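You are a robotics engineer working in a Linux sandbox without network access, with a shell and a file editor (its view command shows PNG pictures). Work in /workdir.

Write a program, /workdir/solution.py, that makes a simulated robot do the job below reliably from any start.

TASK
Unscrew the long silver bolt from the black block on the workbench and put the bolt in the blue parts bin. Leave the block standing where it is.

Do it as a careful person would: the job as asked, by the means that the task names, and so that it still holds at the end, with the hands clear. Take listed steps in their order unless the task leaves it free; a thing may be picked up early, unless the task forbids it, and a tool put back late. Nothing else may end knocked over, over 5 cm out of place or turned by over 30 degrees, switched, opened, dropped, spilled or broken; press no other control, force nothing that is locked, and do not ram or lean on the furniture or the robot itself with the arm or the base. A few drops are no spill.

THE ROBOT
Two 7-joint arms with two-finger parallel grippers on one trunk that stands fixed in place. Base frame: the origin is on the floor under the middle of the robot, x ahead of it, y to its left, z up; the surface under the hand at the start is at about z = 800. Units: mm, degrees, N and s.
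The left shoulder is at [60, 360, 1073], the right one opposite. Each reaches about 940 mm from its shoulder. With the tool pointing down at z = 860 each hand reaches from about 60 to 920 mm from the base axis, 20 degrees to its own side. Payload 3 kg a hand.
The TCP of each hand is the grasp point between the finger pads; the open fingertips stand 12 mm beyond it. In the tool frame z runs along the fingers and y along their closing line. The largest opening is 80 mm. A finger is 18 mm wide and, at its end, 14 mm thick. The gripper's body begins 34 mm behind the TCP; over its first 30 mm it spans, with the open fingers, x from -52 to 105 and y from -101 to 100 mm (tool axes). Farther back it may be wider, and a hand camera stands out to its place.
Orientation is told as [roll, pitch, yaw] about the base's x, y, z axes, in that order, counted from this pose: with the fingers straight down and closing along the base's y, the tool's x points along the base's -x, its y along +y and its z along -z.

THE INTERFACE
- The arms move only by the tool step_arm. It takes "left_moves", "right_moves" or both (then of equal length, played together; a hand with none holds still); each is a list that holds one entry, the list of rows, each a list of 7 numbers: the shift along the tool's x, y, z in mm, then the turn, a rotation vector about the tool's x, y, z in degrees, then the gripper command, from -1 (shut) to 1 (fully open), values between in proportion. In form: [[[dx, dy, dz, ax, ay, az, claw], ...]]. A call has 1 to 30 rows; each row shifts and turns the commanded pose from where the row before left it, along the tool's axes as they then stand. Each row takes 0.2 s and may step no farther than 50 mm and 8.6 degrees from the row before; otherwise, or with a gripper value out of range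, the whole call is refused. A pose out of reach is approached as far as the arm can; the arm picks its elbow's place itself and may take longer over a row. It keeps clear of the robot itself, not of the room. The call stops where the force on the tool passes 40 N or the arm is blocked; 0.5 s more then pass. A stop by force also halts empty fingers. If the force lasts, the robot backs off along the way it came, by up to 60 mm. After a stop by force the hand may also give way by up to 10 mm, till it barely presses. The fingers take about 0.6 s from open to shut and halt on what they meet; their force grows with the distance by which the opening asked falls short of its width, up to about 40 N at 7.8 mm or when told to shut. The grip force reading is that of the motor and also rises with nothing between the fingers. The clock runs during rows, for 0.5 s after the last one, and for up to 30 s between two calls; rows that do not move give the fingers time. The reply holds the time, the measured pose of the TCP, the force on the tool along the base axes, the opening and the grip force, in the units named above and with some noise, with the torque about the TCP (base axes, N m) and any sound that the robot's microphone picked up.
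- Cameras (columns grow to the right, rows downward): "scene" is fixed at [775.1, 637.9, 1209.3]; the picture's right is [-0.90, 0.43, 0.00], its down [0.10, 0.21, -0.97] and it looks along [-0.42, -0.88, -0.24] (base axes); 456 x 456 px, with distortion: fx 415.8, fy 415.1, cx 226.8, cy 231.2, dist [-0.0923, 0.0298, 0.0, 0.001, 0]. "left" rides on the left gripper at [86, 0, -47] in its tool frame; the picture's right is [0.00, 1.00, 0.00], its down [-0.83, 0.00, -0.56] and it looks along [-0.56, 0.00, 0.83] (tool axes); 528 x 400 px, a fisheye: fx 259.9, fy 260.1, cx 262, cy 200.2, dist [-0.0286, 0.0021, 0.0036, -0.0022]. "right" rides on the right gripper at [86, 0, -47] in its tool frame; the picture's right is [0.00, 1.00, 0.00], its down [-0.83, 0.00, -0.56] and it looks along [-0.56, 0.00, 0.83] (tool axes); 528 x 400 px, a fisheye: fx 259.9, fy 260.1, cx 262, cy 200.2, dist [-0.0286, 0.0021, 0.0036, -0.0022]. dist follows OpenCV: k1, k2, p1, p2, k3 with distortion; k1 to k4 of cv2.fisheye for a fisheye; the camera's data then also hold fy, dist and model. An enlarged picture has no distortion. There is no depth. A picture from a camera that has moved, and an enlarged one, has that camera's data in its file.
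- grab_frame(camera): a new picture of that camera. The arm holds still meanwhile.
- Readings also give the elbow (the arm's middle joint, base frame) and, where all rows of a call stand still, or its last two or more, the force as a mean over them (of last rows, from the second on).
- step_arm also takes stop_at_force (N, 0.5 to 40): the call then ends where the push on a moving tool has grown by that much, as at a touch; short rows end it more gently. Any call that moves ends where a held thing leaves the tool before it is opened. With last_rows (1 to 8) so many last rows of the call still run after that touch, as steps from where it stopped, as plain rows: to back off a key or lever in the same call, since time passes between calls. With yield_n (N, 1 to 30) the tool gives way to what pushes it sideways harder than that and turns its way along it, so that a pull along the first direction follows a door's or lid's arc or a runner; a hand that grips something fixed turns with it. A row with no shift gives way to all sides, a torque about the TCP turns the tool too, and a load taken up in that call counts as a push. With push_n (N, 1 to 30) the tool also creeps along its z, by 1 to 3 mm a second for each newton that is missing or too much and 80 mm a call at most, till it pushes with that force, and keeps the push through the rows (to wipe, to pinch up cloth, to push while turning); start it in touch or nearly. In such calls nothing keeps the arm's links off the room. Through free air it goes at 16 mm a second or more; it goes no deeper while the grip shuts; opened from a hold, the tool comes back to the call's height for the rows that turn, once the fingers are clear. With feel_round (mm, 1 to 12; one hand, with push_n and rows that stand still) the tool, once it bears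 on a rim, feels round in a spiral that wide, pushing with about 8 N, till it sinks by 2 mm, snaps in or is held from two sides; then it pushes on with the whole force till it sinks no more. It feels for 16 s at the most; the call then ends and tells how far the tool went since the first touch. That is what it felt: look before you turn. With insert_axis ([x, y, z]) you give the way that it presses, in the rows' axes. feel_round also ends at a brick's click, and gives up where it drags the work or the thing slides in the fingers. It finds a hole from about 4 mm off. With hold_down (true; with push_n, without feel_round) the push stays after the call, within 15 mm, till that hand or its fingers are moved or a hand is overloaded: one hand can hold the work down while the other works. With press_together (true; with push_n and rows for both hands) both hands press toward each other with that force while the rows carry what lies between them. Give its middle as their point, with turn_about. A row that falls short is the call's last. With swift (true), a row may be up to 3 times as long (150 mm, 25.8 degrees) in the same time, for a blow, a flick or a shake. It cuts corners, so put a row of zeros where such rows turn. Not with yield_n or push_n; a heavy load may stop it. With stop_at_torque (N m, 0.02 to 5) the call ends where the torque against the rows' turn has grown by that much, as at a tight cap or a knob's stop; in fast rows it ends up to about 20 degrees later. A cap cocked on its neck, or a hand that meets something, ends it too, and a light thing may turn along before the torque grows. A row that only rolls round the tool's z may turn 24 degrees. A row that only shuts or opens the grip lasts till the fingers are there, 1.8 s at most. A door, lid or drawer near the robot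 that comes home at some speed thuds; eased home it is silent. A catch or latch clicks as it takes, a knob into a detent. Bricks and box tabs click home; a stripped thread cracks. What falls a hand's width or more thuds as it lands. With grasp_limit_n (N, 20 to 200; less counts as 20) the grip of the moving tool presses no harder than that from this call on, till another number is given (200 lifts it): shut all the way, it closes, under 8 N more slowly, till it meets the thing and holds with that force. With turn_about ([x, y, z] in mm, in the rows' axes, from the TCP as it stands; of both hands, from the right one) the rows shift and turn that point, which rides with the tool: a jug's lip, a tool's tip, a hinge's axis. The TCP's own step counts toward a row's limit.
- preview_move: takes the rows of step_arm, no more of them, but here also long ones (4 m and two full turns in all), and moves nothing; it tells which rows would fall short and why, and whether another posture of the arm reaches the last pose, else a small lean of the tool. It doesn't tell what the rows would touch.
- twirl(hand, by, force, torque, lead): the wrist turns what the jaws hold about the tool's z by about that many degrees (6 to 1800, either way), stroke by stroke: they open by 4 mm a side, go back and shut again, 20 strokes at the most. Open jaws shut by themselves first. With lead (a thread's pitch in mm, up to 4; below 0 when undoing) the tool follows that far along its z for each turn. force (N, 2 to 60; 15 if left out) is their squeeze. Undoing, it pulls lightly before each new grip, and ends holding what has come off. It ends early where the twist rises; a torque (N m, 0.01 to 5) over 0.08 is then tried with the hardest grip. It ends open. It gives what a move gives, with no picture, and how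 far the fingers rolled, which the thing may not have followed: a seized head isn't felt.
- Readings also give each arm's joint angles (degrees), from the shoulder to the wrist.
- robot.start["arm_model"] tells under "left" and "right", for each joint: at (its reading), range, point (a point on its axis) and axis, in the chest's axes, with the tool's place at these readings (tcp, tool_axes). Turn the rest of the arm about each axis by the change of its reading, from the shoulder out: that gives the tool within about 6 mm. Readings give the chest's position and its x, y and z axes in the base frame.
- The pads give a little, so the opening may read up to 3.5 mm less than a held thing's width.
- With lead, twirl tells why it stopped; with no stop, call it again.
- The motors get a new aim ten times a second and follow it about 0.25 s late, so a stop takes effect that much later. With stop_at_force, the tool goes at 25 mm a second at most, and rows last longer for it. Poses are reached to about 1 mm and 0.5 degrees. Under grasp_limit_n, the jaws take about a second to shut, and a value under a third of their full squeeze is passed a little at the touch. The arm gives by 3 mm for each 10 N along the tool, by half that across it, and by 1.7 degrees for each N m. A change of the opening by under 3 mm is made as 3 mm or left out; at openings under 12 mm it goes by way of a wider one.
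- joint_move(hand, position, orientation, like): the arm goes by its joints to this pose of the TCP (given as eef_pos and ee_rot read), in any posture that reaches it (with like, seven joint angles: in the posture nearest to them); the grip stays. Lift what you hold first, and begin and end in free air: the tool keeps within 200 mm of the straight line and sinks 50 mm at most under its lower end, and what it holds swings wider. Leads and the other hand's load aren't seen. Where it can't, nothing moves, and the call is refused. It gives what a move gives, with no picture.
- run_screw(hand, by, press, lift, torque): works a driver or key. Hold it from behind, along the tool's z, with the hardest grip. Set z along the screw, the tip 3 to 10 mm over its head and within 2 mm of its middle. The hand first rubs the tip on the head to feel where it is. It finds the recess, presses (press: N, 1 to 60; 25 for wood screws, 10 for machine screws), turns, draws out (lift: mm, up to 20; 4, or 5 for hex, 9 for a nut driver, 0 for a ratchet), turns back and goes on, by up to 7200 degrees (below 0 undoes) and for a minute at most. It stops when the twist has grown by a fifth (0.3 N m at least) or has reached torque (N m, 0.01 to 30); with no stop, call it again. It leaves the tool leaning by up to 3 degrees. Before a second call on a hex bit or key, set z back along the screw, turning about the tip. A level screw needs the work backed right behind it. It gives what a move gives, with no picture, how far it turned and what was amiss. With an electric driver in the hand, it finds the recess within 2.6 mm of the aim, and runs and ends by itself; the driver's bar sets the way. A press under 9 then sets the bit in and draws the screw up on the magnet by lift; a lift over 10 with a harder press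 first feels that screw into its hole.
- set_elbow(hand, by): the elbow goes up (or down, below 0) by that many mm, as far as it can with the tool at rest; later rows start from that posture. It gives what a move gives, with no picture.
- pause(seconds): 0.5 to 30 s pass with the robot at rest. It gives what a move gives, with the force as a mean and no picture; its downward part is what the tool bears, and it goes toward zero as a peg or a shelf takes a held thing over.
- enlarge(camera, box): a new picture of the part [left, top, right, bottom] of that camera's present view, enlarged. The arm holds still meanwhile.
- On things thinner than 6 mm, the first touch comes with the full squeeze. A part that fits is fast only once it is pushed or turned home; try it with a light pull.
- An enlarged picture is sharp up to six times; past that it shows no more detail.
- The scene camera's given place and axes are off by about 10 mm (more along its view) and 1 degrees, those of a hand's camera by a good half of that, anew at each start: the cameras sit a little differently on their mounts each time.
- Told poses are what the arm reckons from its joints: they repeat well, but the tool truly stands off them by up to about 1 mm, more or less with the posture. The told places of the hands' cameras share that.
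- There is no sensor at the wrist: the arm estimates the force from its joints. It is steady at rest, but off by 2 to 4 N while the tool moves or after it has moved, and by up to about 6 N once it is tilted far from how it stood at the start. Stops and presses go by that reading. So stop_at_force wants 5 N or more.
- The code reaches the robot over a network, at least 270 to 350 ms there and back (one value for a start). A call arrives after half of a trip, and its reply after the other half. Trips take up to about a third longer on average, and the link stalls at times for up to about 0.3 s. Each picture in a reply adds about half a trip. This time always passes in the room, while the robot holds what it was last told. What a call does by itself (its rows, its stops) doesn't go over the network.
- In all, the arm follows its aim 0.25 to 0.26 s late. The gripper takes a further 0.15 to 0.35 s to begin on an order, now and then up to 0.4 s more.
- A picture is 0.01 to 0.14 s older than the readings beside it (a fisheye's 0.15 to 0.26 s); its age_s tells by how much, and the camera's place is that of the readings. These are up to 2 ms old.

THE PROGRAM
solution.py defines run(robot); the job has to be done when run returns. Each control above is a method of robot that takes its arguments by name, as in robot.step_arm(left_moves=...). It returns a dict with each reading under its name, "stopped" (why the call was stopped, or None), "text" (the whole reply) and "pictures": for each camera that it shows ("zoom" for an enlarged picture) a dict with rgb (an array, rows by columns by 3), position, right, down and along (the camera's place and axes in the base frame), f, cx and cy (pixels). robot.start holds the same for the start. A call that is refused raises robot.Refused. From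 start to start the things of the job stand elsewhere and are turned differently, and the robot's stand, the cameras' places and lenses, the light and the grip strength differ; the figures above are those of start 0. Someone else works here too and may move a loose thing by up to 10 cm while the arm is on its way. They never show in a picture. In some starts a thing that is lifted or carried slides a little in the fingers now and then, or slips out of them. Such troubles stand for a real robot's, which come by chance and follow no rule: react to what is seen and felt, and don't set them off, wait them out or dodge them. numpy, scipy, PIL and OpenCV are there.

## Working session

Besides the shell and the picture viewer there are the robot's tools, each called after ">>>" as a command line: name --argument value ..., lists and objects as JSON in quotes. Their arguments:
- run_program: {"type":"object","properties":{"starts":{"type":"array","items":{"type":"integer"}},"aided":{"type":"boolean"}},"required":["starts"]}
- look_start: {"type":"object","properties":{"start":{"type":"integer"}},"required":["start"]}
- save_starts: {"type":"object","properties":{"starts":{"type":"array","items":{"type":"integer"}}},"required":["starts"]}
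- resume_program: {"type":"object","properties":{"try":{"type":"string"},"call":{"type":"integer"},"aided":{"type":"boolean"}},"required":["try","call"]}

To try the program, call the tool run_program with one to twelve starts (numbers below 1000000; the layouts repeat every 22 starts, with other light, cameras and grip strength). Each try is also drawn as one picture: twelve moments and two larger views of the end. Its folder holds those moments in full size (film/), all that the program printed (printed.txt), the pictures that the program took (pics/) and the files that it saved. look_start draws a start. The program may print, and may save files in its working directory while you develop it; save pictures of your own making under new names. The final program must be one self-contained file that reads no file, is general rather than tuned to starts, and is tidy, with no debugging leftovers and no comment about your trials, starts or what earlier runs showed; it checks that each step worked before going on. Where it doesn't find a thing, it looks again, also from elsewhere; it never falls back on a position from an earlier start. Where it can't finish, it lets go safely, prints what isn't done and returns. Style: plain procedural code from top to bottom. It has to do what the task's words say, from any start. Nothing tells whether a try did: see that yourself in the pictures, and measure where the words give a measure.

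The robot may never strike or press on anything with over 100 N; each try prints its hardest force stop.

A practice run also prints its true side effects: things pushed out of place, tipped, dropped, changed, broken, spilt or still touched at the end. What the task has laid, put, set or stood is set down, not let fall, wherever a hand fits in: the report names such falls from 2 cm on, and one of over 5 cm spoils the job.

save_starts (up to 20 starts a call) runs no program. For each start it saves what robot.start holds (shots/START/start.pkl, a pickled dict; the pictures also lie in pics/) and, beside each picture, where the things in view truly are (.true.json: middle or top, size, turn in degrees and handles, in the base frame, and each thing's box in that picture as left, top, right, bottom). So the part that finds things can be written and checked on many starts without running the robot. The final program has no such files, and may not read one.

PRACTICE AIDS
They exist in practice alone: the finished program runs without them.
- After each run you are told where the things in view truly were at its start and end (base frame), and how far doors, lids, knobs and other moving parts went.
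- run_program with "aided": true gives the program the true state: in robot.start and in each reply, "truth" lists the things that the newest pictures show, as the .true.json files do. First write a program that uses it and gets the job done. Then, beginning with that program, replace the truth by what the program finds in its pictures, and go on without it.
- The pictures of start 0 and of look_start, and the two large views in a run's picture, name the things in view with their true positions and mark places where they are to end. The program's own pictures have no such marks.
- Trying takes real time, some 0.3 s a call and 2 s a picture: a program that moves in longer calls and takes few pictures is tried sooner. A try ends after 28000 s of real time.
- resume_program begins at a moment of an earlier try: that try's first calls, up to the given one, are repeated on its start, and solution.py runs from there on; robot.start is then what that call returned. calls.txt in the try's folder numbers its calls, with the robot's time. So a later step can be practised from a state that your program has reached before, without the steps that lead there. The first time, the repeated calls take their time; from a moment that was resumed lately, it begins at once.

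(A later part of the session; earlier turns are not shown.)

```bash
cd /workdir; ls; ls dev runs; cat dev/base.py
```

```text
dev
pics
runs
shots
solution.py
start0
summ.py
dev:
base.py
base_old.py
bincal.py
e1.py
e2.py
e3.py
e4.py
e5.py
e6.py
lib.py
log.py
mont.py
pk.py
shape.py
steps.py
steps_old.py
sum.py
sumd.py
t_drop.py
t_shape.py
tail.sh

runs:
003_start0
004_start0
004_start10
004_start17
004_start3
005_start0
005_start10
005_start17
005_start3
006_start0
006_start10
007_start0
007_start10
008_start0
009_start0
010_start0
011_start0
011_start1
011_start10
011_start2
011_start3
011_start4
011_start5
011_start6
011_start7
011_start8
011_start9
012_start4
013_start11
013_start12
013_start13
013_start16
013_start17
013_start4
013_start7
013_start8
014_start14
014_start15
014_start18
014_start20
014_start21
"""Unscrew the long bolt from the black block and lay it in the blue parts bin.

Lengths are in mm and angles in degrees; places are in the base frame.
A thing on the bench has a pose (x, y, yaw). A box is a pair of its lowest and its highest corner.
"""
from itertools import product

import cv2
import numpy as np
from scipy.optimize import least_squares
from scipy.spatial.transform import Rotation

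# The robot.
SIDES = {"left": 1, "right": -1}
SHOULDER = np.array([60.0, 360.0])
REACH = 795.0                   # level distance from the shoulder to the wrist
WRIST = 210.0                   # behind the TCP
FINGERTIP = 12.0                # beyond the TCP
CAMERA_OUT = 86.0               # from the tool's axis
TOOL_DOWN = np.diag([-1.0, 1.0, -1.0])
HAND_BOXES = [((-22, -101, -70), (22, 101, -34)),       # in the tool's axes: the body's end,
              ((-32, -101, -110), (32, 101, -70)),      # its wider part,
              ((-52, -17, -82), (-22, 17, -44)),        # the casing on its back
              ((70, -17, -82), (105, 17, -47))]         # and the camera

# The things. Places on them count from the middle of the foot; the bin's low front is toward its -y.
BENCH = 800.0
BLOCK_HEIGHT = 65.5
BLOCK = np.array(list(product((-30.5, 30.5), (-27.5, 27.5), (0, BLOCK_HEIGHT))))
BLOCK_BOX = ((-31, -31, 0), (31, 31, BLOCK_HEIGHT))
BIN_HEIGHT = 76.0
BIN_FLOOR = 3.0
BIN_INSIDE = (42, 53)           # half its width and length
BIN = np.array([[side * x, y, z] for side in (-1, 1) for x, y, z in
                [(51, 48, 3), (47, 57, 15), (50.5, 67.5, BIN_HEIGHT), (0, 67.5, BIN_HEIGHT), (51, -55.5, BIN_HEIGHT),
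                 (49, -67, 37), (45, -65, 16), (51, -42, 5)]])
BIN_BOX = ((-52, -69, 0), (52, 69, BIN_HEIGHT))
BIN_WALLS = [((-52, -69, 0), (-42, 69, BIN_HEIGHT)), ((42, -69, 0), (52, 69, BIN_HEIGHT)),
             ((-52, 54, 0), (52, 69, BIN_HEIGHT)), ((-52, -69, 0), (52, -58, 39)),
             ((-52, -69, 0), (52, -48, 16)), ((-52, -69, 0), (52, 69, BIN_FLOOR))]
BOLT_LENGTH = 49.0
HEAD_FLATS = 11.1
PITCH = 1.27

# The way of working.
STROKE = 240                    # a multiple of the head's 60 degrees
PRESS = 8                       # N; keeps the loose block from turning along
OVER_HEAD = 1.0                 # of the TCP, for the head to lie mid-way on the pads
CARRY_Z = BENCH + BIN_HEIGHT + BOLT_LENGTH + 18


class GiveUp(Exception):
    """A step can't be done; the text says why."""


def trace(*words):
    pass


# ---------------------------------------------------------------- geometry

def flat_turn(yaw):
    a = np.radians(yaw)
    return np.array([[np.cos(a), -np.sin(a)], [np.sin(a), np.cos(a)]])


def heading(yaw):
    return flat_turn(yaw)[:, 0]


def bearing(way):
    return np.degrees(np.arctan2(way[1], way[0]))


def nearest_angle(angle, near, period=360.0):
    return near + (angle - near + period / 2) % period - period / 2


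def tool_axes(angles):
    return Rotation.from_euler("xyz", angles, degrees=True).as_matrix() @ TOOL_DOWN


def stand(corners, pose):
    """Where the corners of a thing are when it stands at that pose."""
    return np.c_[corners[:, :2] @ flat_turn(pose[2]).T + pose[:2], corners[:, 2] + BENCH]


def seen_from(pose, points):
    """The points' level places in the axes of a thing at that pose."""
    return (points[..., :2] - pose[:2]) @ flat_turn(pose[2])


def hand_points(opening):
    """Points that fill the hand, in the tool's axes."""
    half = opening / 2
    fingers = [((-9, -half - 14, -8), (9, half + 14, FINGERTIP)), ((-9, -half - 24, -34), (9, half + 24, -8))]
    return np.array([point for box in HAND_BOXES + fingers for point in
                     product(*(np.linspace(low, high, 2 + int((high - low) / 8)) for low, high in zip(*box)))])


def lowest_level(offsets, spot, obstacles, margin):
    """How low the TCP may sink over spot, for points at these offsets from it to clear each (pose, box)."""
    level = -np.inf
    for pose, (low, high) in obstacles:
        local = seen_from(pose, offsets[:, :2] + spot)
        over = np.all((local > np.array(low[:2]) - margin) & (local < np.array(high[:2]) + margin), axis=1)
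        level = max(level, BENCH + high[2] + 3 - offsets[over, 2].min(initial=np.inf))
    return level


def lens(pic):
    matrix = np.array([[pic["f"], 0, pic["cx"]], [0, pic.get("fy", pic["f"]), pic["cy"]], [0, 0, 1]], float)
    return matrix, np.array(pic.get("dist", np.zeros(5)), float)


def pixel_rays(pic, pixels):
    """The directions in which these pixels look."""
    undistort = cv2.fisheye.undistortPoints if pic.get("model") == "fisheye" else cv2.undistortPoints
    xy = undistort(np.asarray(pixels, float).reshape(-1, 1, 2), *lens(pic)).reshape(-1, 2)
    return xy[:, :1] * pic["right"] + xy[:, 1:] * pic["down"] + pic["along"]


def project(pic, points):
    """The pixels at which a hand camera, or its enlarged picture, shows these points."""
    seen = (np.reshape(points, (-1, 3)) - pic["position"]) @ np.array([pic["right"], pic["down"], pic["along"]]).T
    matrix, dist = lens(pic)
    if pic.get("model") == "fisheye":
        off = np.maximum(np.hypot(seen[:, 0], seen[:, 1]), 1e-9)
        angle = np.arctan2(off, seen[:, 2])
        scale = angle * (1 + sum(k * angle ** (2 * i + 2) for i, k in enumerate(dist))) / off
    else:
        scale = 1 / np.maximum(seen[:, 2], 1e-9)
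    return seen[:, :2] * scale[:, None] * np.diag(matrix)[:2] + matrix[:2, 2]


def on_level(pic, rays, z):
    """Where rays from the camera meet the level z."""
    return pic["position"][:2] + rays[:, :2] * ((z - pic["position"][2]) / np.minimum(rays[:, 2:], -1e-3))


# ------------------------------------------------------------------ motion

def new_arm(robot, hand):
    """All that is kept about one arm."""
    arm = {"robot": robot, "hand": hand,
           "now": robot.start,              # its last readings
           "opening": 80.0,                 # as commanded
           "camera_error": np.zeros(3),     # of the camera's told place, in the tool's axes
           "bolt": None,                    # the ends of the held bolt, in the tool's axes
           "last_held": None}               # where the hand last had the bolt
    arm["aim"] = pose_of(arm)               # the commanded pose, which the readings scatter about
    return arm


def reading(arm, name):
    return np.array(arm["now"][arm["hand"] + "_" + name], float)


def pose_of(arm):
    """x, y, z, roll, pitch, yaw of the TCP."""
    return np.r_[reading(arm, "eef_pos"), reading(arm, "ee_rot")]


def holding(arm):
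    return arm["opening"] == 0 and reading(arm, "opening") > 2.5


def shortfall(arm, spot, angles=(0, 0, 0)):
    """The level way by which the TCP, turned so, would fall short of the spot."""
    out = spot[:2] - WRIST * tool_axes(angles)[:2, 2] - SHOULDER * [1, SIDES[arm["hand"]]]
    return out * max(0.0, 1 - REACH / np.linalg.norm(out))


def reaches(arm, spot, angles=(0, 0, 0)):
    return not shortfall(arm, spot, angles).any()


def easy_yaw(arm):
    """The yaw, counted on from the present one, that puts the last joint in the middle of its range."""
    model = arm["robot"].start["arm_model"][arm["hand"]]
    sense = -np.sign(np.dot(model["axis"][6], model["tool_axes"][2]))
    return pose_of(arm)[5] + sense * (np.mean(model["range"][6]) - reading(arm, "joint angles")[6])


def easy_yaws(arm, yaw):
    """Of a yaw and its opposite, those that the last joint has room for."""
    easy = easy_yaw(arm)
    return [a for a in (nearest_angle(yaw, easy), nearest_angle(yaw + 180, easy)) if abs(a - easy) < 130]


def play(arm, steps, **limits):
    """Run steps (shift and turn, in tool axes) with the opening that is set. Returns why they stopped, or None."""
    rows = [[*map(float, step), arm["opening"] / 40 - 1] for step in steps]
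    for first in range(0, len(rows), 30):
        held = holding(arm)
        arm["now"] = arm["robot"].step_arm(**{arm["hand"] + "_moves": [rows[first:first + 30]]}, **limits)
        if held:
            arm["last_held"] = pose_of(arm)[:2]
        if arm["now"]["stopped"]:
            break
    return arm["now"]["stopped"]


def move(arm, place, angles=None, step=35.0, **limits):
    """Go along a straight line, turning the way that the wrist has room for. Returns why it stopped, or None."""
    here, aim = pose_of(arm), arm["aim"]
    aim[5] = nearest_angle(aim[5], here[5])
    aim += (here - aim) * np.where(np.abs(here - aim) > 2, 1, 0.3)
    goal = np.r_[place, aim[3:] if angles is None else (*angles[:2], nearest_angle(angles[2], easy_yaw(arm)))]
    way = goal - aim
    count = int(np.ceil(max(1, np.linalg.norm(way[:3]) / step, np.linalg.norm(way[3:]) / 7.5)))
    frames = [tool_axes(pose[3:]) for pose in np.linspace(aim, goal, count + 1)]
    arm["aim"] = goal
    return play(arm, [[*(a.T @ way[:3] / count), *Rotation.from_matrix(a.T @ b).as_rotvec(degrees=True)]
                      for a, b in zip(frames, frames[1:])], **limits)


def travel(arm, spot, z, yaw, lean=(0, 0)):
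    """A move through free air, as far as the hand reaches. It is finished even if the bolt slips out on the way."""
    place, held = np.r_[spot[:2] - shortfall(arm, spot, (*lean, yaw)), z], holding(arm)
    stopped = move(arm, place, (*lean, yaw))
    if stopped and held and not holding(arm):
        stopped = move(arm, place, (*lean, yaw))
    if stopped:
        raise GiveUp("the %s arm was stopped on its way (%s)" % (arm["hand"], stopped))


def rise(arm, z):
    for _ in range(2):
        if pose_of(arm)[2] < z - 6:
            move(arm, np.r_[pose_of(arm)[:2], z])


def set_opening(arm, opening):
    arm["opening"] = float(opening)
    play(arm, np.zeros((3, 6)))
    return reading(arm, "opening")


# ------------------------------------------------------------------ vision

def corrected(arm, pic):
    return dict(pic, position=pic["position"] + tool_axes(pose_of(arm)[3:]) @ arm["camera_error"])


def picture(arm):
    pic = corrected(arm, arm["robot"].grab_frame(camera=arm["hand"])["pictures"][arm["hand"]])
    arm["view"] = pic, pose_of(arm)
    return pic


def close_up(arm, point, half):
    """An enlarged picture of the pixels within half of where that point is seen; the last picture tells where."""
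    (pic, then), here = arm["view"], pose_of(arm)
    pixel = project(pic, then[:3] + tool_axes(then[3:]) @ tool_axes(here[3:]).T @ (point - here[:3]))[0]
    u, v = np.clip(pixel, half, np.array(pic["rgb"].shape[1::-1]) - half).astype(int).tolist()
    box = [u - half, v - half, u + half, v + half]
    return corrected(arm, arm["robot"].enlarge(camera=arm["hand"], box=box)["pictures"]["zoom"])


def smooth(pic):
    return cv2.GaussianBlur(pic["rgb"].astype(np.float32), (0, 0), 0.8)


def fingertip_row(pic):
    """The rows above this one never show the hand's own fingers."""
    return int(min(pic["cy"] + 0.25 * pic["f"], len(pic["rgb"])))


def is_blue(rgb):
    return rgb[..., 2] > 1.6 * rgb[..., :2].max(axis=2) + 12


def black_mask(pic):
    rgb = smooth(pic)[:fingertip_row(pic)]
    value = rgb.max(axis=2)
    bright = np.percentile(value, 75)
    return (value < 0.45 * bright) & (value - rgb.min(axis=2) < 0.12 * bright)


def disc(width):
    return cv2.getStructuringElement(cv2.MORPH_ELLIPSE, (width, width))


def outlines(mask, smallest):
    """The outer borders of a mask's blobs, the largest first."""
    mask = cv2.morphologyEx(mask.astype(np.uint8), cv2.MORPH_OPEN, np.ones((3, 3), np.uint8))
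    found, _ = cv2.findContours(mask, cv2.RETR_EXTERNAL, cv2.CHAIN_APPROX_NONE)
    found = sorted((c for c in found if cv2.contourArea(c) > smallest), key=cv2.contourArea, reverse=True)
    return [c.reshape(-1, 2) for c in found]


def fit_outline(pic, outline, cut, corners):
    """Stand a thing with these corners on the bench so that it fills the outline: its pose and the misfit.

    Where the outline is cut off by the picture's edge, the thing may reach farther.
    """
    level = BENCH + corners[:, 2].max() / 2
    seen = on_level(pic, pixel_rays(pic, outline), level)
    compass = np.array([heading(a) for a in range(0, 360, 10)])
    extent = (seen @ compass.T).max(axis=0)
    open_ended = cut[(seen @ compass.T).argmax(axis=0)]
    if open_ended.mean() > 0.6:
        return None, np.inf

    def shown(pose):
        return on_level(pic, stand(corners, pose) - pic["position"], level)

    def misfit(pose):
        over = (shown(pose) @ compass.T).max(axis=0) - extent
        return np.where(open_ended, np.minimum(over, 0), over)

    def stray(pose):
        """Corners in a notch of the outline tell the bin's front from its back."""
        inside = [cv2.pointPolygonTest(np.float32(seen), point, True) for point in shown(pose).tolist()]
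        return 0 if cut.any() else np.sum(np.minimum(inside, 0) ** 2)

    best = min((least_squares(misfit, [*seen.mean(axis=0), yaw], max_nfev=25) for yaw in range(0, 360, 45)),
               key=lambda fit: fit.cost + stray(fit.x))
    return best.x, np.sqrt(2 * best.cost / np.sum(~open_ended))


def find_thing(pic, mask, corners, tolerance):
    """The pose of the blob that is shaped most like the thing, or None."""
    fits = []
    for outline in outlines(mask, 120)[:12]:
        rays = pixel_rays(pic, outline)
        span = np.ptp(on_level(pic, rays, BENCH + corners[:, 2].max() / 2), axis=0).max()
        if rays[:, 2].max() < -0.2 and 0.7 < span / np.ptp(corners[:, :2], axis=0).max() < 2.6:
            cut = np.any((outline < 2) | (outline > np.array(mask.shape[::-1]) - 3), axis=1)
            fits.append(fit_outline(pic, outline, cut, corners))
    pose, misfit = min(fits, key=lambda fit: fit[1], default=(None, np.inf))
    trace("fit", len(corners), None if pose is None else pose.round(1).tolist(), round(float(misfit), 1))
    return pose if misfit < tolerance else None


def find_block(pic):
    return find_thing(pic, black_mask(pic), BLOCK, 5.0)


def find_bin(pic):
    return find_thing(pic, is_blue(smooth(pic)), BIN, 8.0)


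def find_head(pic):
    """The bolt's head as a bright spot on the block, seen from above.

    Returns the slope of the ray to its middle, its width as a slope, the yaw of a corner,
    and how like a hexagon it is (1 at best); or None.
    """
    black = black_mask(pic)
    blobs = outlines(black, 0.03 * black.size)
    if not blobs:
        return None
    block = cv2.fillConvexPoly(np.zeros(black.shape, np.uint8), cv2.convexHull(blobs[0]), 1)
    grey = smooth(pic)[:len(black)].mean(axis=2)
    dark = np.median(grey[black & (block > 0)])
    depth = cv2.distanceTransform(block & (grey > dark + 0.15 * (np.percentile(grey, 75) - dark)), cv2.DIST_L2, 5)
    radius = depth.max()
    if radius < 6:
        return None
    off = np.linalg.norm(np.indices(black.shape).T - np.unravel_index(depth.argmax(), depth.shape), axis=2).T
    bright = np.median(grey[off < 0.8 * radius])
    spots = outlines((grey > dark + 0.45 * (bright - dark)) & (block > 0) & (off < 1.7 * radius), radius ** 2)
    if not spots:
        return None
    rays = pixel_rays(pic, spots[0])
    border = rays[:, :2] / -rays[:, 2:]
    moments = cv2.moments(np.float32(border * 1000))
    middle = np.array([moments["m10"], moments["m01"]]) / moments["m00"] / 1000
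    width = np.sqrt(moments["m00"] / np.sin(np.pi / 3)) / 1000
    spokes = (border - middle) @ np.array([1, 1j])
    around = np.linspace(-np.pi, np.pi, 180, endpoint=False)
    profile = np.interp(around, np.angle(spokes), np.abs(spokes), period=2 * np.pi)
    sixth = np.mean(profile * np.exp(6j * around))
    return middle, width, np.degrees(np.angle(sixth)) / 6, 2 * abs(sixth) ** 2 / np.var(profile)


def plan_view(pic, spot, half):
    """The bench round a spot as seen from straight above, a pixel for each mm; and the place of each pixel."""
    places = spot[:2] + np.mgrid[-half:half, -half:half].T.astype(float)
    pixels = project(pic, np.insert(places, 2, BENCH + 4, axis=2)).reshape(places.shape)
    return cv2.remap(smooth(pic)[:fingertip_row(pic)], np.float32(pixels), None, cv2.INTER_LINEAR), places


def find_lying_bolt(pic, spot):
    """The two ends of the dark rod of the bolt's size that lies on the bench nearest to that spot, or None."""
    plan, places = plan_view(pic, spot, 160)
    shade = plan[..., 2]
    ground = cv2.morphologyEx(shade, cv2.MORPH_CLOSE, disc(19))
    dark = (shade < 0.72 * ground) & (ground > 0.4 * np.median(shade[shade > 0])) & ~is_blue(plan)
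    rods = []
    for outline in outlines(cv2.morphologyEx(dark.astype(np.uint8), cv2.MORPH_CLOSE, disc(5)), 120):
        points = places[outline[:, 1], outline[:, 0]]
        axes = np.linalg.svd(points - points.mean(axis=0), full_matrices=False)[2]
        along, across = axes @ points.T
        trace("rod", points.mean(axis=0).round().tolist(), np.ptp(along).round(), np.ptp(across).round())
        if abs(np.ptp(along) - BOLT_LENGTH) < 10 and abs(np.ptp(across) - HEAD_FLATS) < 5.5:
            rods.append(np.array([[along.min(), across.mean()], [along.max(), across.mean()]]) @ axes)
    return min(rods, key=lambda ends: np.linalg.norm(ends.mean(axis=0) - spot), default=None)


def on_bin_floor(bin_, points, margin):
    return np.all(np.abs(seen_from(bin_, points)) < np.array(BIN_INSIDE) - margin, axis=-1)


def lies_in_bin(pic, bin_):
    """Whether something narrow and paler than the blue lies on the bin's floor."""
    plan, places = plan_view(pic, bin_, 90)
    paleness = plan[..., :2].max(axis=2) / (plan[..., 2] + 1)
    narrow = (cv2.morphologyEx(paleness, cv2.MORPH_TOPHAT, disc(17)) > 0.15) & on_bin_floor(bin_, places, -3)
    trace("in bin", [cv2.contourArea(o) for o in outlines(narrow, 5)])
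    return bool(outlines(narrow, 50))
```

```bash
cd /workdir; cat dev/steps.py
```

```text
# -------------------------------------------------------- finding the head

def look_round(arms, finders):
    """Look down from high above the bench, from place after place, till each finder has found its thing."""
    found = [None] * len(finders)
    for x, y in [(380, 220), (520, 200), (300, 380), (560, 420)]:
        for arm in arms:
            rise(arm, BENCH + 250)
            travel(arm, np.array([x, SIDES[arm["hand"]] * y]), BENCH + 350, 0)
            pic = picture(arm)
            found = [finder(pic) if pose is None else pose for finder, pose in zip(finders, found)]
        if all(pose is not None for pose in found):
            break
    return found


def park(arm):
    rise(arm, BENCH + 250)
    travel(arm, np.array([300, SIDES[arm["hand"]] * 480]), BENCH + 350, 0)


def sight_head(arm, spot, yaw):
    """Bring the camera straight over the head. Returns its place, its top's level and a corner's yaw, or None."""
    for _ in range(5):
        travel(arm, spot + CAMERA_OUT * heading(yaw), BENCH + 195, yaw)
        pic = close_up(arm, np.r_[spot, BENCH + BLOCK_HEIGHT], 70)
        head = find_head(pic)
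        trace("head", head and np.r_[head].round(3).tolist())
        if head is None:
            return None
        slope, width, corner, likeness = head
        distance = HEAD_FLATS / width
        spot = pic["position"][:2] + slope * np.clip(distance, 120, 160)
        if np.linalg.norm(slope) < 0.025 and likeness > 0.6:
            return spot, pic["position"][2] - distance, corner
    return None


def locate_head(arm, block):
    """The head's place, its top's level and a corner's yaw, and the camera's level error; or None.

    That error turns with the hand, so sightings from three sides tell it from the head's place.
    """
    yaws = [yaw for yaw in easy_yaw(arm) + np.arange(120, -121, -40)
            if reaches(arm, block[:2] + (CAMERA_OUT + 20) * heading(yaw))]
    if len(yaws) < 3:
        return None
    yaws = [yaws[0], yaws[len(yaws) // 2], yaws[-1]]
    sights = []
    for yaw in yaws:
        sights.append(sight_head(arm, sights[-1][0] if sights else block[:2], yaw))
        if sights[-1] is None:
            return None
    spots, tops, corners = zip(*sights)
    system = np.vstack([np.c_[np.eye(2), -flat_turn(yaw)] for yaw in yaws])
    solution = np.linalg.lstsq(system, np.concatenate(spots), rcond=None)[0]
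    trace("located", solution.round(1).tolist(), np.abs(system @ solution - np.concatenate(spots)).max().round(2), np.round(tops, 1).tolist())
    if np.abs(system @ solution - np.concatenate(spots)).max() > 1.0:
        return None
    return solution[:2], np.mean(tops), corners[-1], solution[2:]


def reach_head(arm, block):
    """Feel the head's top and bring the open fingers round it, square to two flats. Returns its place, or None."""
    travel(arm, block, BENCH + 240, 0)
    block = find_block(picture(arm))
    head = None if block is None else locate_head(arm, block)
    if head is None:
        return None
    spot, top, corner, error = head
    set_opening(arm, 0)
    travel(arm, spot, top + FINGERTIP + 45, nearest_angle(corner, easy_yaw(arm) - STROKE / 2, 60))
    touched = (move(arm, np.r_[spot, top + FINGERTIP + 18], stop_at_force=8)
               or move(arm, np.r_[spot, top + FINGERTIP - 22], step=1.5, stop_at_force=5))
    felt = pose_of(arm)[2] - FINGERTIP
    trace("top", felt)
    rise(arm, felt + FINGERTIP + 10)
    if not touched or abs(felt - top) > 22 or felt < BENCH + BLOCK_HEIGHT + 10:
        return None
    arm["camera_error"] += TOOL_DOWN @ np.r_[error, felt - top]
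    set_opening(arm, 22)
    return None if move(arm, np.r_[spot, felt + OVER_HEAD], stop_at_force=8) else np.r_[spot, felt]


# -------------------------------------------------------------- unscrewing

def block_turned(arm, spot, block):
    """By how much the block has turned about the bolt since it stood at that pose; 0 if it isn't made out."""
    seen = find_block(picture(arm))
    if seen is None:
        return 0.0
    swing = nearest_angle(bearing(seen[:2] - spot) - bearing(block[:2] - spot), 0)
    return nearest_angle(seen[2] - block[2], swing, 90)


def turn_block(arm, by):
    """Lift the block just off the bench by its bolt, turn it and set it down."""
    place, angles = pose_of(arm)[:3], np.array([0, 0, pose_of(arm)[5] + by])
    move(arm, place + [0, 0, 8], step=3)
    move(arm, place + [0, 0, 8], angles)
    move(arm, place, step=3)


def comes_out(arm, spot):
    """Lift the bolt a little. If it is still threaded the block follows, and looks the same round the hole."""
    place, before = pose_of(arm)[:3], picture(arm)
    move(arm, place + [0, 0, 14], step=5)
    u, v = project(before, np.r_[spot, BENCH + BLOCK_HEIGHT])[0].astype(int)
    likeness = cv2.matchTemplate(smooth(picture(arm))[v - 24:v + 8, u - 22:u + 22],
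                                 smooth(before)[v - 22:v + 6, u - 20:u + 20], cv2.TM_CCOEFF_NORMED).max()
    trace("likeness", likeness)
    if likeness > 0.85:
        move(arm, place, step=3)
    return likeness <= 0.85


def unscrew(arm, head, block):
    """Turn the bolt out stroke by stroke, pressing down lightly. Returns whether it came out."""
    spot, top, free_top = head[:2], head[2], BENCH + BLOCK_HEIGHT + BOLT_LENGTH
    to_go = 60 * max(1, round(((free_top - top) / PITCH * 360 + STROKE / 2) / 60))
    press = PRESS
    for _ in range(to_go // STROKE + 8):
        if not HEAD_FLATS - 3.5 < set_opening(arm, 0) < HEAD_FLATS + 2.5:
            break
        turn = to_go % STROKE or STROKE
        before = pose_of(arm)[2]
        if play(arm, [np.zeros(6)] * 5 + [[0, 0, 0, 0, 0, -10]] * (turn // 10), push_n=press):
            break
        arm["aim"][5] += turn
        to_go = max(0, to_go - turn)
        turned = block_turned(arm, spot, block)
        trace("rise", turn, round(pose_of(arm)[2] - before, 1), round(turned))
        if abs(turned) > 12:
            turn_block(arm, -turned)
            turn, press = turn - turned, min(press + 3, 2 * PRESS)
            to_go += 60 * max(0, round(turned / 60))
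        if to_go == 0 and comes_out(arm, spot):
            arm["bolt"] = np.array([[0, 0, OVER_HEAD], [0, 0, OVER_HEAD + BOLT_LENGTH]])
            return True
        top = min(top + PITCH * turn / 360, free_top)
        set_opening(arm, 21)
        yaw = nearest_angle(arm["aim"][5], easy_yaw(arm) - STROKE / 2, 60)
        for _ in range(2):      # the second move takes out the height that the press left in the aim
            travel(arm, spot, top + OVER_HEAD, yaw)
    set_opening(arm, 30)
    return False


def take_out(arms):
    """Get the bolt out of the block with the arm that is better placed.

    Returns that arm, the other one, and the poses of the block and of the bin.
    """
    for _ in range(4):
        block, bin_ = look_round(arms, [find_block, find_bin])
        if block is None or bin_ is None:
            raise GiveUp("the %s wasn't found" % ("black block" if block is None else "blue bin"))
        arm, other = sorted(arms, key=lambda a: max(np.linalg.norm(thing[:2] - SHOULDER * [1, SIDES[a["hand"]]])
                                                    for thing in (block, bin_)))
        park(other)
        head = reach_head(arm, block)
        block = None if head is None else find_block(picture(arm))
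        if block is not None and unscrew(arm, head, block):
            return arm, other, block, bin_
    raise GiveUp("the bolt couldn't be found or turned out")


# ----------------------------------------------------------------- the bin

def sight_bin(arm, other, bin_):
    """Go over the bin, looking again till it is seen where it was expected. Returns its pose and that picture."""
    rise(arm, CARRY_Z)
    for _ in range(6):
        yaw = min(easy_yaws(arm, bin_[2]), key=lambda a: (not reaches(arm, bin_[:2] + 45 * heading(a)),
                                                          abs(a - easy_yaw(arm))))
        travel(arm, bin_[:2] + 45 * heading(yaw), CARRY_Z, yaw)
        pic = picture(arm)
        seen = find_bin(pic)
        if seen is not None and np.linalg.norm(seen[:2] - bin_[:2]) < 12:
            if abs(nearest_angle(seen[2] - bin_[2], 0, 180)) < 20:
                return seen, pic
        if seen is None:
            rise(arm, BENCH + 300)
            seen = find_bin(picture(arm))
        if seen is None:
            seen, = look_round([other, arm], [find_bin])
            park(other)
        if seen is None:
            break
        bin_ = seen
    raise GiveUp("the blue bin wasn't found again")


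def plan_release(arm, bin_, block, opening):
    """The place and angles of the TCP that bring the held bolt lowest into the bin, or None."""
    hand = hand_points(opening)
    obstacles = [(bin_, wall) for wall in BIN_WALLS] + [(block, BLOCK_BOX)]
    plans = []
    for angles in product((0, -9, 9, -18, 18), (0, -15, 15), easy_yaws(arm, bin_[2])):
        offsets, ends = hand @ tool_axes(angles).T, arm["bolt"] @ tool_axes(angles).T
        touch = BENCH + BIN_FLOOR - ends[:, 2].min()
        for x, y in product((0, -15, 15, -27, 27), (0, -10, 10, -20, 20, 30)):
            spot = bin_[:2] + flat_turn(bin_[2]) @ [x, y]
            if reaches(arm, spot, angles) and on_bin_floor(bin_, ends[:, :2] + spot, 6).all():
                level = max(touch, lowest_level(offsets, spot, obstacles, 2.5))
                cost = level + ends[:, 2].mean() + 0.1 * abs(angles[1]) + 0.03 * np.hypot(x, y)
                plans.append((cost, np.r_[spot, level], angles, level - touch))
    return min(plans, key=lambda plan: plan[0])[1:] if plans else None


def lay_down(arm, bin_, block):
    """Lower the bolt onto the bin's floor with a leaning hand, so that it lies down as the fingers let go."""
    opening = min(80, reading(arm, "opening") + 8)
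    plan = plan_release(arm, bin_, block, opening)
    if plan is None:
        raise GiveUp("the blue bin is out of reach")
    place, angles, gap = plan
    trace("release", seen_from(bin_, place).round().tolist(), place[2].round(1), np.round(angles).tolist(), round(gap, 1))
    travel(arm, place, CARRY_Z, angles[2], angles[:2])
    if holding(arm) and not move(arm, place + [0, 0, 18], stop_at_force=8):
        move(arm, place - [0, 0, 2], step=1, stop_at_force=5)
    if holding(arm) and pose_of(arm)[2] - place[2] + gap < 30:
        set_opening(arm, opening)
        move(arm, pose_of(arm)[:3] + [0, 0, 20], step=2)


# --------------------------------------------------- a bolt that slipped out

def look_down(arm, spot):
    """A picture from nearly straight over the spot."""
    yaw = min(easy_yaws(arm, 0) + easy_yaws(arm, 90),
              key=lambda a: (np.linalg.norm(shortfall(arm, spot + 60 * heading(a))), abs(a - easy_yaw(arm))))
    travel(arm, spot + 60 * heading(yaw), BENCH + 200, yaw)
    return picture(arm)


def search_bench(arm, block, bin_):
    """Search where the bolt was last held, along the way it was carried, and all round. Returns its ends, or None."""
    near = arm["last_held"]
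    for spot in [near, (block[:2] + bin_[:2]) / 2, block[:2]] + [near + 120 * heading(a) for a in range(0, 360, 60)]:
        ends = find_lying_bolt(look_down(arm, spot), spot)
        if ends is not None:
            ends = find_lying_bolt(look_down(arm, ends.mean(axis=0)), ends.mean(axis=0))
        if ends is not None:
            return ends
    return None


def plan_grip(arm, ends, obstacles):
    """The place, angles and opening for taking the lying bolt, across or end to end, clear of obstacles; or None."""
    along = bearing(ends[1] - ends[0])
    grips = [(skew, shift, 30) for skew in (0, -15, 15, -30, 30) for shift in (0, -12, 12)] + [(90, 0, 66)]
    plans = []
    for skew, shift, opening in grips:
        hand = hand_points(opening)
        for angles in product((0,), (0, -20, 20, -40, 40), easy_yaws(arm, along + skew)):
            offsets = hand @ tool_axes(angles).T
            level = BENCH - offsets[:, 2].min()
            tips = offsets[offsets[:, 2] < BENCH + 6 - level].mean(axis=0)
            spot = ends.mean(axis=0) + shift * heading(along) - tips[:2]
            margin = next((m for m in (9, 6, 3, 0, -4, -8, -12) if lowest_level(offsets, spot, obstacles, m) < level), None)
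            if margin is not None and reaches(arm, spot, angles):
                cost = min(abs(skew), 45) + abs(angles[1]) / 2 + abs(shift) / 2 + 0.8 * (9 - margin) ** 2
                plans.append((cost, np.r_[spot, level], angles, opening, (skew, shift, margin)))
    trace("grip", plans and [np.round(p, 1).tolist() for p in min(plans, key=lambda plan: plan[0])])
    return min(plans, key=lambda plan: plan[0])[1:4] if plans else None


def pick_up(arm, ends, block, bin_):
    """Feel for the bench with the fingertips round the lying bolt, and shut them just above it."""
    plan = plan_grip(arm, ends, [(bin_, BIN_BOX), (block, BLOCK_BOX)])
    if plan is None:
        raise GiveUp("the bolt slipped out and lies where the hand doesn't fit")
    place, angles, opening = plan
    before = place - 25 * tool_axes(angles)[:, 2]
    set_opening(arm, opening)
    travel(arm, before, CARRY_Z, angles[2], angles[:2])
    if not (move(arm, before, stop_at_force=8) or move(arm, place + [0, 0, 4], step=3, stop_at_force=6)):
        move(arm, place - [0, 0, 5], step=0.7, stop_at_force=5)
    if pose_of(arm)[2] < place[2] + 3:
        move(arm, np.r_[place[:2], pose_of(arm)[2] + 1])
        set_opening(arm, 0)
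        arm["bolt"] = (np.c_[ends, [BENCH + 4] * 2] - place) @ tool_axes(angles)
        move(arm, before, step=5)


def let_go(arm):
    """Set down what the hand holds on what is under it, and draw the hand clear."""
    if holding(arm):
        move(arm, np.r_[pose_of(arm)[:2], BENCH + FINGERTIP], step=4, stop_at_force=5)
        set_opening(arm, min(80, reading(arm, "opening") + 14))
    rise(arm, BENCH + 200)


# ----------------------------------------------------------------- the job

def do_job(arms):
    arm, other, block, bin_ = take_out(arms)
    for _ in range(14):
        bin_, pic = sight_bin(arm, other, bin_)
        if holding(arm):
            lay_down(arm, bin_, block)
        elif lies_in_bin(pic, bin_) or lies_in_bin(look_down(arm, bin_[:2]), bin_):
            rise(arm, BENCH + 250)
            return
        else:
            ends = search_bench(arm, block, bin_)
            if ends is None:        # it may have dropped back into its hole
                arm, other, block, bin_ = take_out(arms)
            else:
                pick_up(arm, ends, block, bin_)
    raise GiveUp("the bolt couldn't be brought into the bin")


def run(robot):
    arms = [new_arm(robot, hand) for hand in SIDES]
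    try:
        do_job(arms)
    except (GiveUp, robot.Refused) as why:
        for arm in arms:
            let_go(arm)
        print("Not done: the bolt isn't in the blue bin, because %s." % why)
```

```bash
cd /workdir; cat dev/t_drop.py dev/log.py dev/sumd.py dev/pk.py dev/tail.sh; python3 dev/sumd.py 014 | head -120
```

```text
def do_job(arms):
    arm, other, block, bin_ = take_out(arms)
    rng = np.random.default_rng(int(abs(bin_[0] * 1000)) + SEED)
    drops = DROPS
    for _ in range(40):
        bin_, pic = sight_bin(arm, other, bin_)
        if holding(arm) and drops:
            drops -= 1
            for _ in range(1000):
                spot = block[:2] + rng.uniform(0, 1) * (bin_[:2] - block[:2]) + rng.normal(0, 20, 2)
                d = np.max(np.abs(seen_from(bin_, spot)) - [52, 69])
                if d > 12 and (d < 60 or np.linalg.norm(spot - block[:2]) < 90 or rng.random() < 0.2): break
            travel(arm, spot, CARRY_Z, pose_of(arm)[5] + rng.uniform(-40, 40))
            set_opening(arm, min(80, reading(arm, "opening") + 14)); set_opening(arm, 0)
            trace("DROP", spot.round().tolist(), seen_from(bin_, spot).round().tolist())
        elif holding(arm):
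            lay_down(arm, bin_, block)
        elif lies_in_bin(pic, bin_) or lies_in_bin(look_down(arm, bin_[:2]), bin_):
            rise(arm, BENCH + 250)
            return
        else:
            ends = search_bench(arm, block, bin_)
            trace("FOUND", None if ends is None else [ends.mean(axis=0).round().tolist(), round(bearing(ends[1] - ends[0])), seen_from(bin_, ends).round().tolist()])
            if ends is None:
                raise GiveUp("lost")
            pick_up(arm, ends, block, bin_)
            trace("PICKED", holding(arm), reading(arm, "opening"))


import pickle as _pickle
_log = open('log.txt', 'w')
def trace(*words):
    print('   #', *words, file=_log, flush=True)
class _Proxy:
    def __init__(s, robot):
        s._r = robot; s.start = robot.start; s.Refused = robot.Refused; s.n = 0; s.last = {}
        s._truth(robot.start)
    def _truth(s, r):
        T = [t for t in r.get('truth', []) if t['name'] in ('long bolt', 'test block') or (t['name'] == 'parts bin' and t['centre'][1] > -420)]
        if T: print('   T', '; '.join('%s %s y%s t%s' % (t['name'].split()[1], [int(c) for c in t['centre']], int(t['yaw']), t['tilt']) for t in sorted(T, key=lambda t: t['name'])), file=_log, flush=True)
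    def __getattr__(s, name):
        f = getattr(s._r, name)
        def g(**kw):
            r = f(**kw); s.n += 1
            h = kw.get('hand') or kw.get('camera') or ('left' if 'left_moves' in kw else 'right')
            a = {k: (len(v[0]) if k.endswith('moves') else v) for k, v in kw.items() if k not in ('hand', 'camera')}
            if h+'_eef_pos' in r:
                print(s.n, r['t'], name, h[0], a, r[h+'_eef_pos'], r[h+'_ee_rot'], 'F', r[h+'_contact_force'], 'o', r[h+'_opening'], r[h+'_finger_force'], 'j7', r[h+'_joint angles'][6], r.get('fingers rolled', ''), r.get('strokes', ''), r['stopped'] or '', [l for l in r['text'].split('\n') if 'sound' in l or 'heard' in l or 'short' in l] or '', file=_log, flush=True)
            else:
                print(s.n, name, h[0], a, file=_log, flush=True)
                for c, p in r.get('pictures', {}).items():
                    _pickle.dump((p, r.get('truth')), open('p%03d_%s.pkl' % (s.n, c), 'wb'))
                s._truth(r)
            return r
        return g
_run = run
def run(robot):
    _run(_Proxy(robot))
import sys, re, glob
for d in sorted(glob.glob('runs/%s_start*' % sys.argv[1]), key=lambda s: int(s.split('start')[1])):
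    L = open(d + '/log.txt').read().split('\n'); print('==', d[5:], open(d + '/printed.txt').read().strip()[-200:])
    bolt = bin_ = block = None; n = 0; looks = 0; line = ''
    for l in L:
        if l[:1].isdigit(): n = int(l.split()[0]); looks += 'grab_frame' in l
        if l.startswith('   T'):
            m = re.search(r'bolt (\[.*?\] y-?\d+)', l); bolt = m.group(1) if m else bolt
            m = re.search(r'bin (\[.*?\] y-?\d+)', l); bin_ = m.group(1) if m else bin_
            m = re.search(r'block (\[.*?\] y-?\d+)', l); block = m.group(1) if m else block
        if '# DROP' in l: looks = 0
        if '# FOUND' in l: line = '%d looks %d true %s found %s' % (n, looks, bolt, l[11:]); looks = 0
        if '# FOUND None' in l: print('  ', line.replace(', ', ','))
        if '# grip' in l:
            g = eval(l[10:]); line += ' grip %s' % (g and [g[2][1], g[4]])
            if not g: print('  ', line.replace(', ', ','))
        if '# PICKED' in l: print('  ', line.replace(', ', ',').replace('.0', ''), l[12:])
        if '# release' in l: print('  ', n, l[5:])
        if 'left the tool' in l or '40 N' in l or 'blocked' in l: print('   !', l[:12], l[l.index('j7'):][:90])
    print('   end', bolt, 'bin', bin_, 'block', block)
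import sys, pickle, cv2, numpy as np
from PIL import Image, ImageDraw
# usage: pk.py out cols scale pkl...
out=sys.argv[1]; cols=int(sys.argv[2]); sc=float(sys.argv[3]); fs=sys.argv[4:]
ims=[Image.fromarray(pickle.load(open(f,'rb'))[0]['rgb']) for f in fs]
ims=[i.resize((int(i.width*sc),int(i.height*sc))) for i in ims]
w=max(i.width for i in ims); h=max(i.height for i in ims)
M=Image.new('RGB',(w*cols,h*((len(ims)+cols-1)//cols)))
for j,(im,f) in enumerate(zip(ims,fs)):
    ImageDraw.Draw(im).text((3,3),f.replace('runs/','')[-32:],fill=(255,255,0))
    M.paste(im,((j%cols)*w,(j//cols)*h))
M.save(out)
#!/bin/bash
# usage: tail.sh rundir pattern [n]
awk -v pat="$2" '$0 ~ pat {p=1} p' runs/$1/log.txt | grep -v "# lag" | sed -e "s/step_arm //; s/'[a-z]*_moves': //; s/stopped in row/STOP/; s/the force on the tool changed.*/force/; s/'stop_at_force'/saf/; s/ j7 [-0-9.]*//; s/, /,/g" | cut -c1-150 | head -${3:-30}
== 014_start14 Not done: the bolt isn't in the blue bin, because lost.
   144 looks 11 true [610,60,804] y73 found None
   end [610, 60, 804] y73 bin [618, -145, 838] y-150 block [470, 99, 834] y-90
== 014_start15 
   132 looks 4 true [522,-30,804] y-87 found [[524,-31],5,[[32,-116],[-15,-114]]] grip [-40,[-15,-12,9]] False 0.0
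   151 looks 5 true [522,-30,804] y-87 found [[524,-31],6,[[31,-116],[-14,-116]]] grip [-40,[-15,-12,9]] False 0.0
   174 looks 7 true [523,-30,804] y-88 found [[525,-31],4,[[31,-116],[-15,-114]]] grip [-40,[-15,-12,9]] False 0.0
   193 looks 5 true [523,-30,804] y-88 found [[525,-31],6,[[31,-115],[-15,-114]]] grip [-40,[-15,-12,9]] False 0.0
   212 looks 5 true [523,-31,804] y-88 found [[524,-31],5,[[31,-115],[-15,-114]]] grip [-40,[-15,-12,9]] False 0.0
   237 looks 8 true [523,-31,804] y-88 found [[524,-31],5,[[35,-115],[-10,-113]]] grip [-40,[-15,-12,9]] False 0.0
   256 looks 5 true [523,-31,804] y-88 found [[525,-31],4,[[35,-114],[-12,-112]]] grip [-40,[0,-12,6]] False 0.0
   277 looks 6 true [523,-31,804] y-88 found [[525,-31],4,[[35,-114],[-11,-112]]] grip [-40,[0,-12,6]] False 0.0
   298 looks 6 true [522,-30,804] y-88 found [[524,-31],4,[[36,-114],[-11,-112]]] grip [-40,[0,-12,6]] False 0.0
   317 looks 5 true [523,-30,804] y-88 found [[522,-30],4,[[36,-115],[-8,-113]]] grip [-40,[0,-12,6]] False 0.0
   338 looks 6 true [523,-30,804] y-88 found [[524,-31],5,[[35,-114],[-10,-113]]] grip [-40,[0,-12,6]] False 0.0
   357 looks 5 true [523,-30,804] y-88 found [[525,-31],4,[[34,-113],[-12,-112]]] grip [-40,[-15,-12,9]] False 0.0
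   376 looks 5 true [523,-30,804] y-88 found [[524,-31],4,[[35,-114],[-9,-112]]] grip [-40,[0,-12,6]] False 0.0
   397 looks 6 true [523,-30,804] y-88 found [[522,-31],4,[[36,-115],[-8,-113]]] grip [-40,[0,-12,6]] False 0.0
   418 looks 6 true [523,-30,804] y-88 found [[525,-30],3,[[35,-115],[-12,-112]]] grip [-40,[0,-12,6]] False 0.0
   439 looks 6 true [523,-30,804] y-88 found [[525,-30],4,[[34,-114],[-11,-113]]] grip [-40,[-15,-12,9]] False 0.0
   458 looks 5 true [523,-30,804] y-88 found [[525,-31],3,[[34,-115],[-12,-112]]] grip [-40,[0,-12,6]] False 0.0
   479 looks 6 true [523,-30,804] y-88 found [[526,-30],3,[[35,-115],[-13,-113]]] grip [-40,[-15,-12,9]] False 0.0
   498 looks 5 true [523,-30,804] y-88 found [[526,-31],4,[[35,-114],[-12,-112]]] grip [-40,[-15,-12,9]] False 0.0
   517 looks 5 true [523,-30,804] y-88 found [[526,-30],3,[[34,-115],[-13,-112]]] grip [-40,[-15,-12,9]] False 0.0
   542 looks 8 true [523,-30,804] y-88 found [[526,-30],3,[[35,-115],[-13,-112]]] grip [-40,[0,-12,6]] False 0.0
   563 looks 6 true [523,-30,804] y-88 found [[525,-31],4,[[35,-114],[-11,-112]]] grip [-40,[0,-12,6]] False 0.0
   588 looks 8 true [523,-30,804] y-89 found [[525,-31],3,[[34,-115],[-11,-113]]] grip [-40,[0,-12,6]] False 0.0
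   609 looks 6 true [524,-30,804] y-89 found [[526,-31],3,[[35,-114],[-13,-111]]] grip [-40,[-15,-12,9]] False 0.0
   628 looks 5 true [524,-30,804] y-89 found [[527,-30],3,[[33,-115],[-14,-112]]] grip [-40,[-15,-12,9]] False 0.0
   647 looks 5 true [525,-30,804] y-89 found [[527,-30],2,[[33,-115],[-13,-112]]] grip [-40,[-15,-12,9]] False 0.0
   666 looks 5 true [525,-30,804] y-89 found [[526,-31],2,[[34,-115],[-12,-111]]] grip [-40,[0,-12,6]] False 0.0
   685 looks 5 true [525,-30,804] y-89 found [[527,-31],3,[[33,-114],[-13,-111]]] grip [-40,[-15,-12,9]] False 0.0
   704 looks 5 true [525,-30,804] y-89 found [[526,-31],3,[[34,-115],[-12,-113]]] grip [-40,[-15,-12,9]] False 0.0
   723 looks 5 true [525,-30,804] y-89 found [[527,-31],3,[[34,-115],[-13,-111]]] grip [-40,[-15,-12,9]] False 0.0
   742 looks 5 true [525,-30,804] y-89 found [[527,-31],3,[[33,-114],[-14,-111]]] grip [-40,[-15,-12,9]] False 0.0
   761 looks 5 true [525,-30,804] y-89 found [[526,-31],2,[[33,-115],[-11,-111]]] grip [-40,[0,-12,6]] False 0.0
   780 looks 5 true [526,-30,804] y-89 found [[527,-30],3,[[32,-115],[-13,-112]]] grip [-40,[-15,-12,9]] False 0.0
   797 looks 4 true [525,-30,804] y-89 found [[528,-30],2,[[32,-116],[-15,-112]]] grip [-40,[-15,-12,9]] False 0.0
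   816 looks 5 true [525,-30,804] y-89 found [[527,-29],3,[[31,-116],[-14,-113]]] grip [-40,[-15,-12,9]] False 0.0
   835 looks 5 true [526,-30,804] y-89 found [[526,-31],2,[[34,-116],[-13,-112]]] grip [-40,[0,-12,6]] False 0.0
   854 looks 5 true [526,-30,804] y-89 found [[528,-30],3,[[32,-115],[-16,-112]]] grip [-40,[-15,-12,9]] False 0.0
   873 looks 5 true [526,-30,804] y-89 found [[527,-30],1,[[33,-116],[-14,-112]]] grip [-40,[-15,-12,9]] False 0.0
   892 looks 5 true [526,-30,804] y-89 found [[528,-30],3,[[32,-115],[-16,-112]]] grip [-40,[-15,-12,9]] False 0.0
   end [526, -30, 804] y-89 bin [547, -145, 838] y-173 block [522, 150, 834] y-91
== 014_start18 Not done: the bolt isn't in the blue bin, because lost.
   140 looks 11 true [454,14,824] y158 found None
   end [454, 14, 824] y158 bin [505, -134, 838] y-153 block [470, 99, 834] y-89
== 014_start20 Not done: the bolt isn't in the blue bin, because lost.
   150 looks 12 true [485,80,804] y-58 found None
   end [485, 80, 804] y-58 bin [602, -94, 838] y159 block [470, 151, 834] y-91
== 014_start21 Not done: the bolt isn't in the blue bin, because lost.
   156 looks 12 true [446,-4,804] y97 found None
   end [446, -4, 804] y97 bin [501, -205, 838] y179 block [469, 50, 834] y-90
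```

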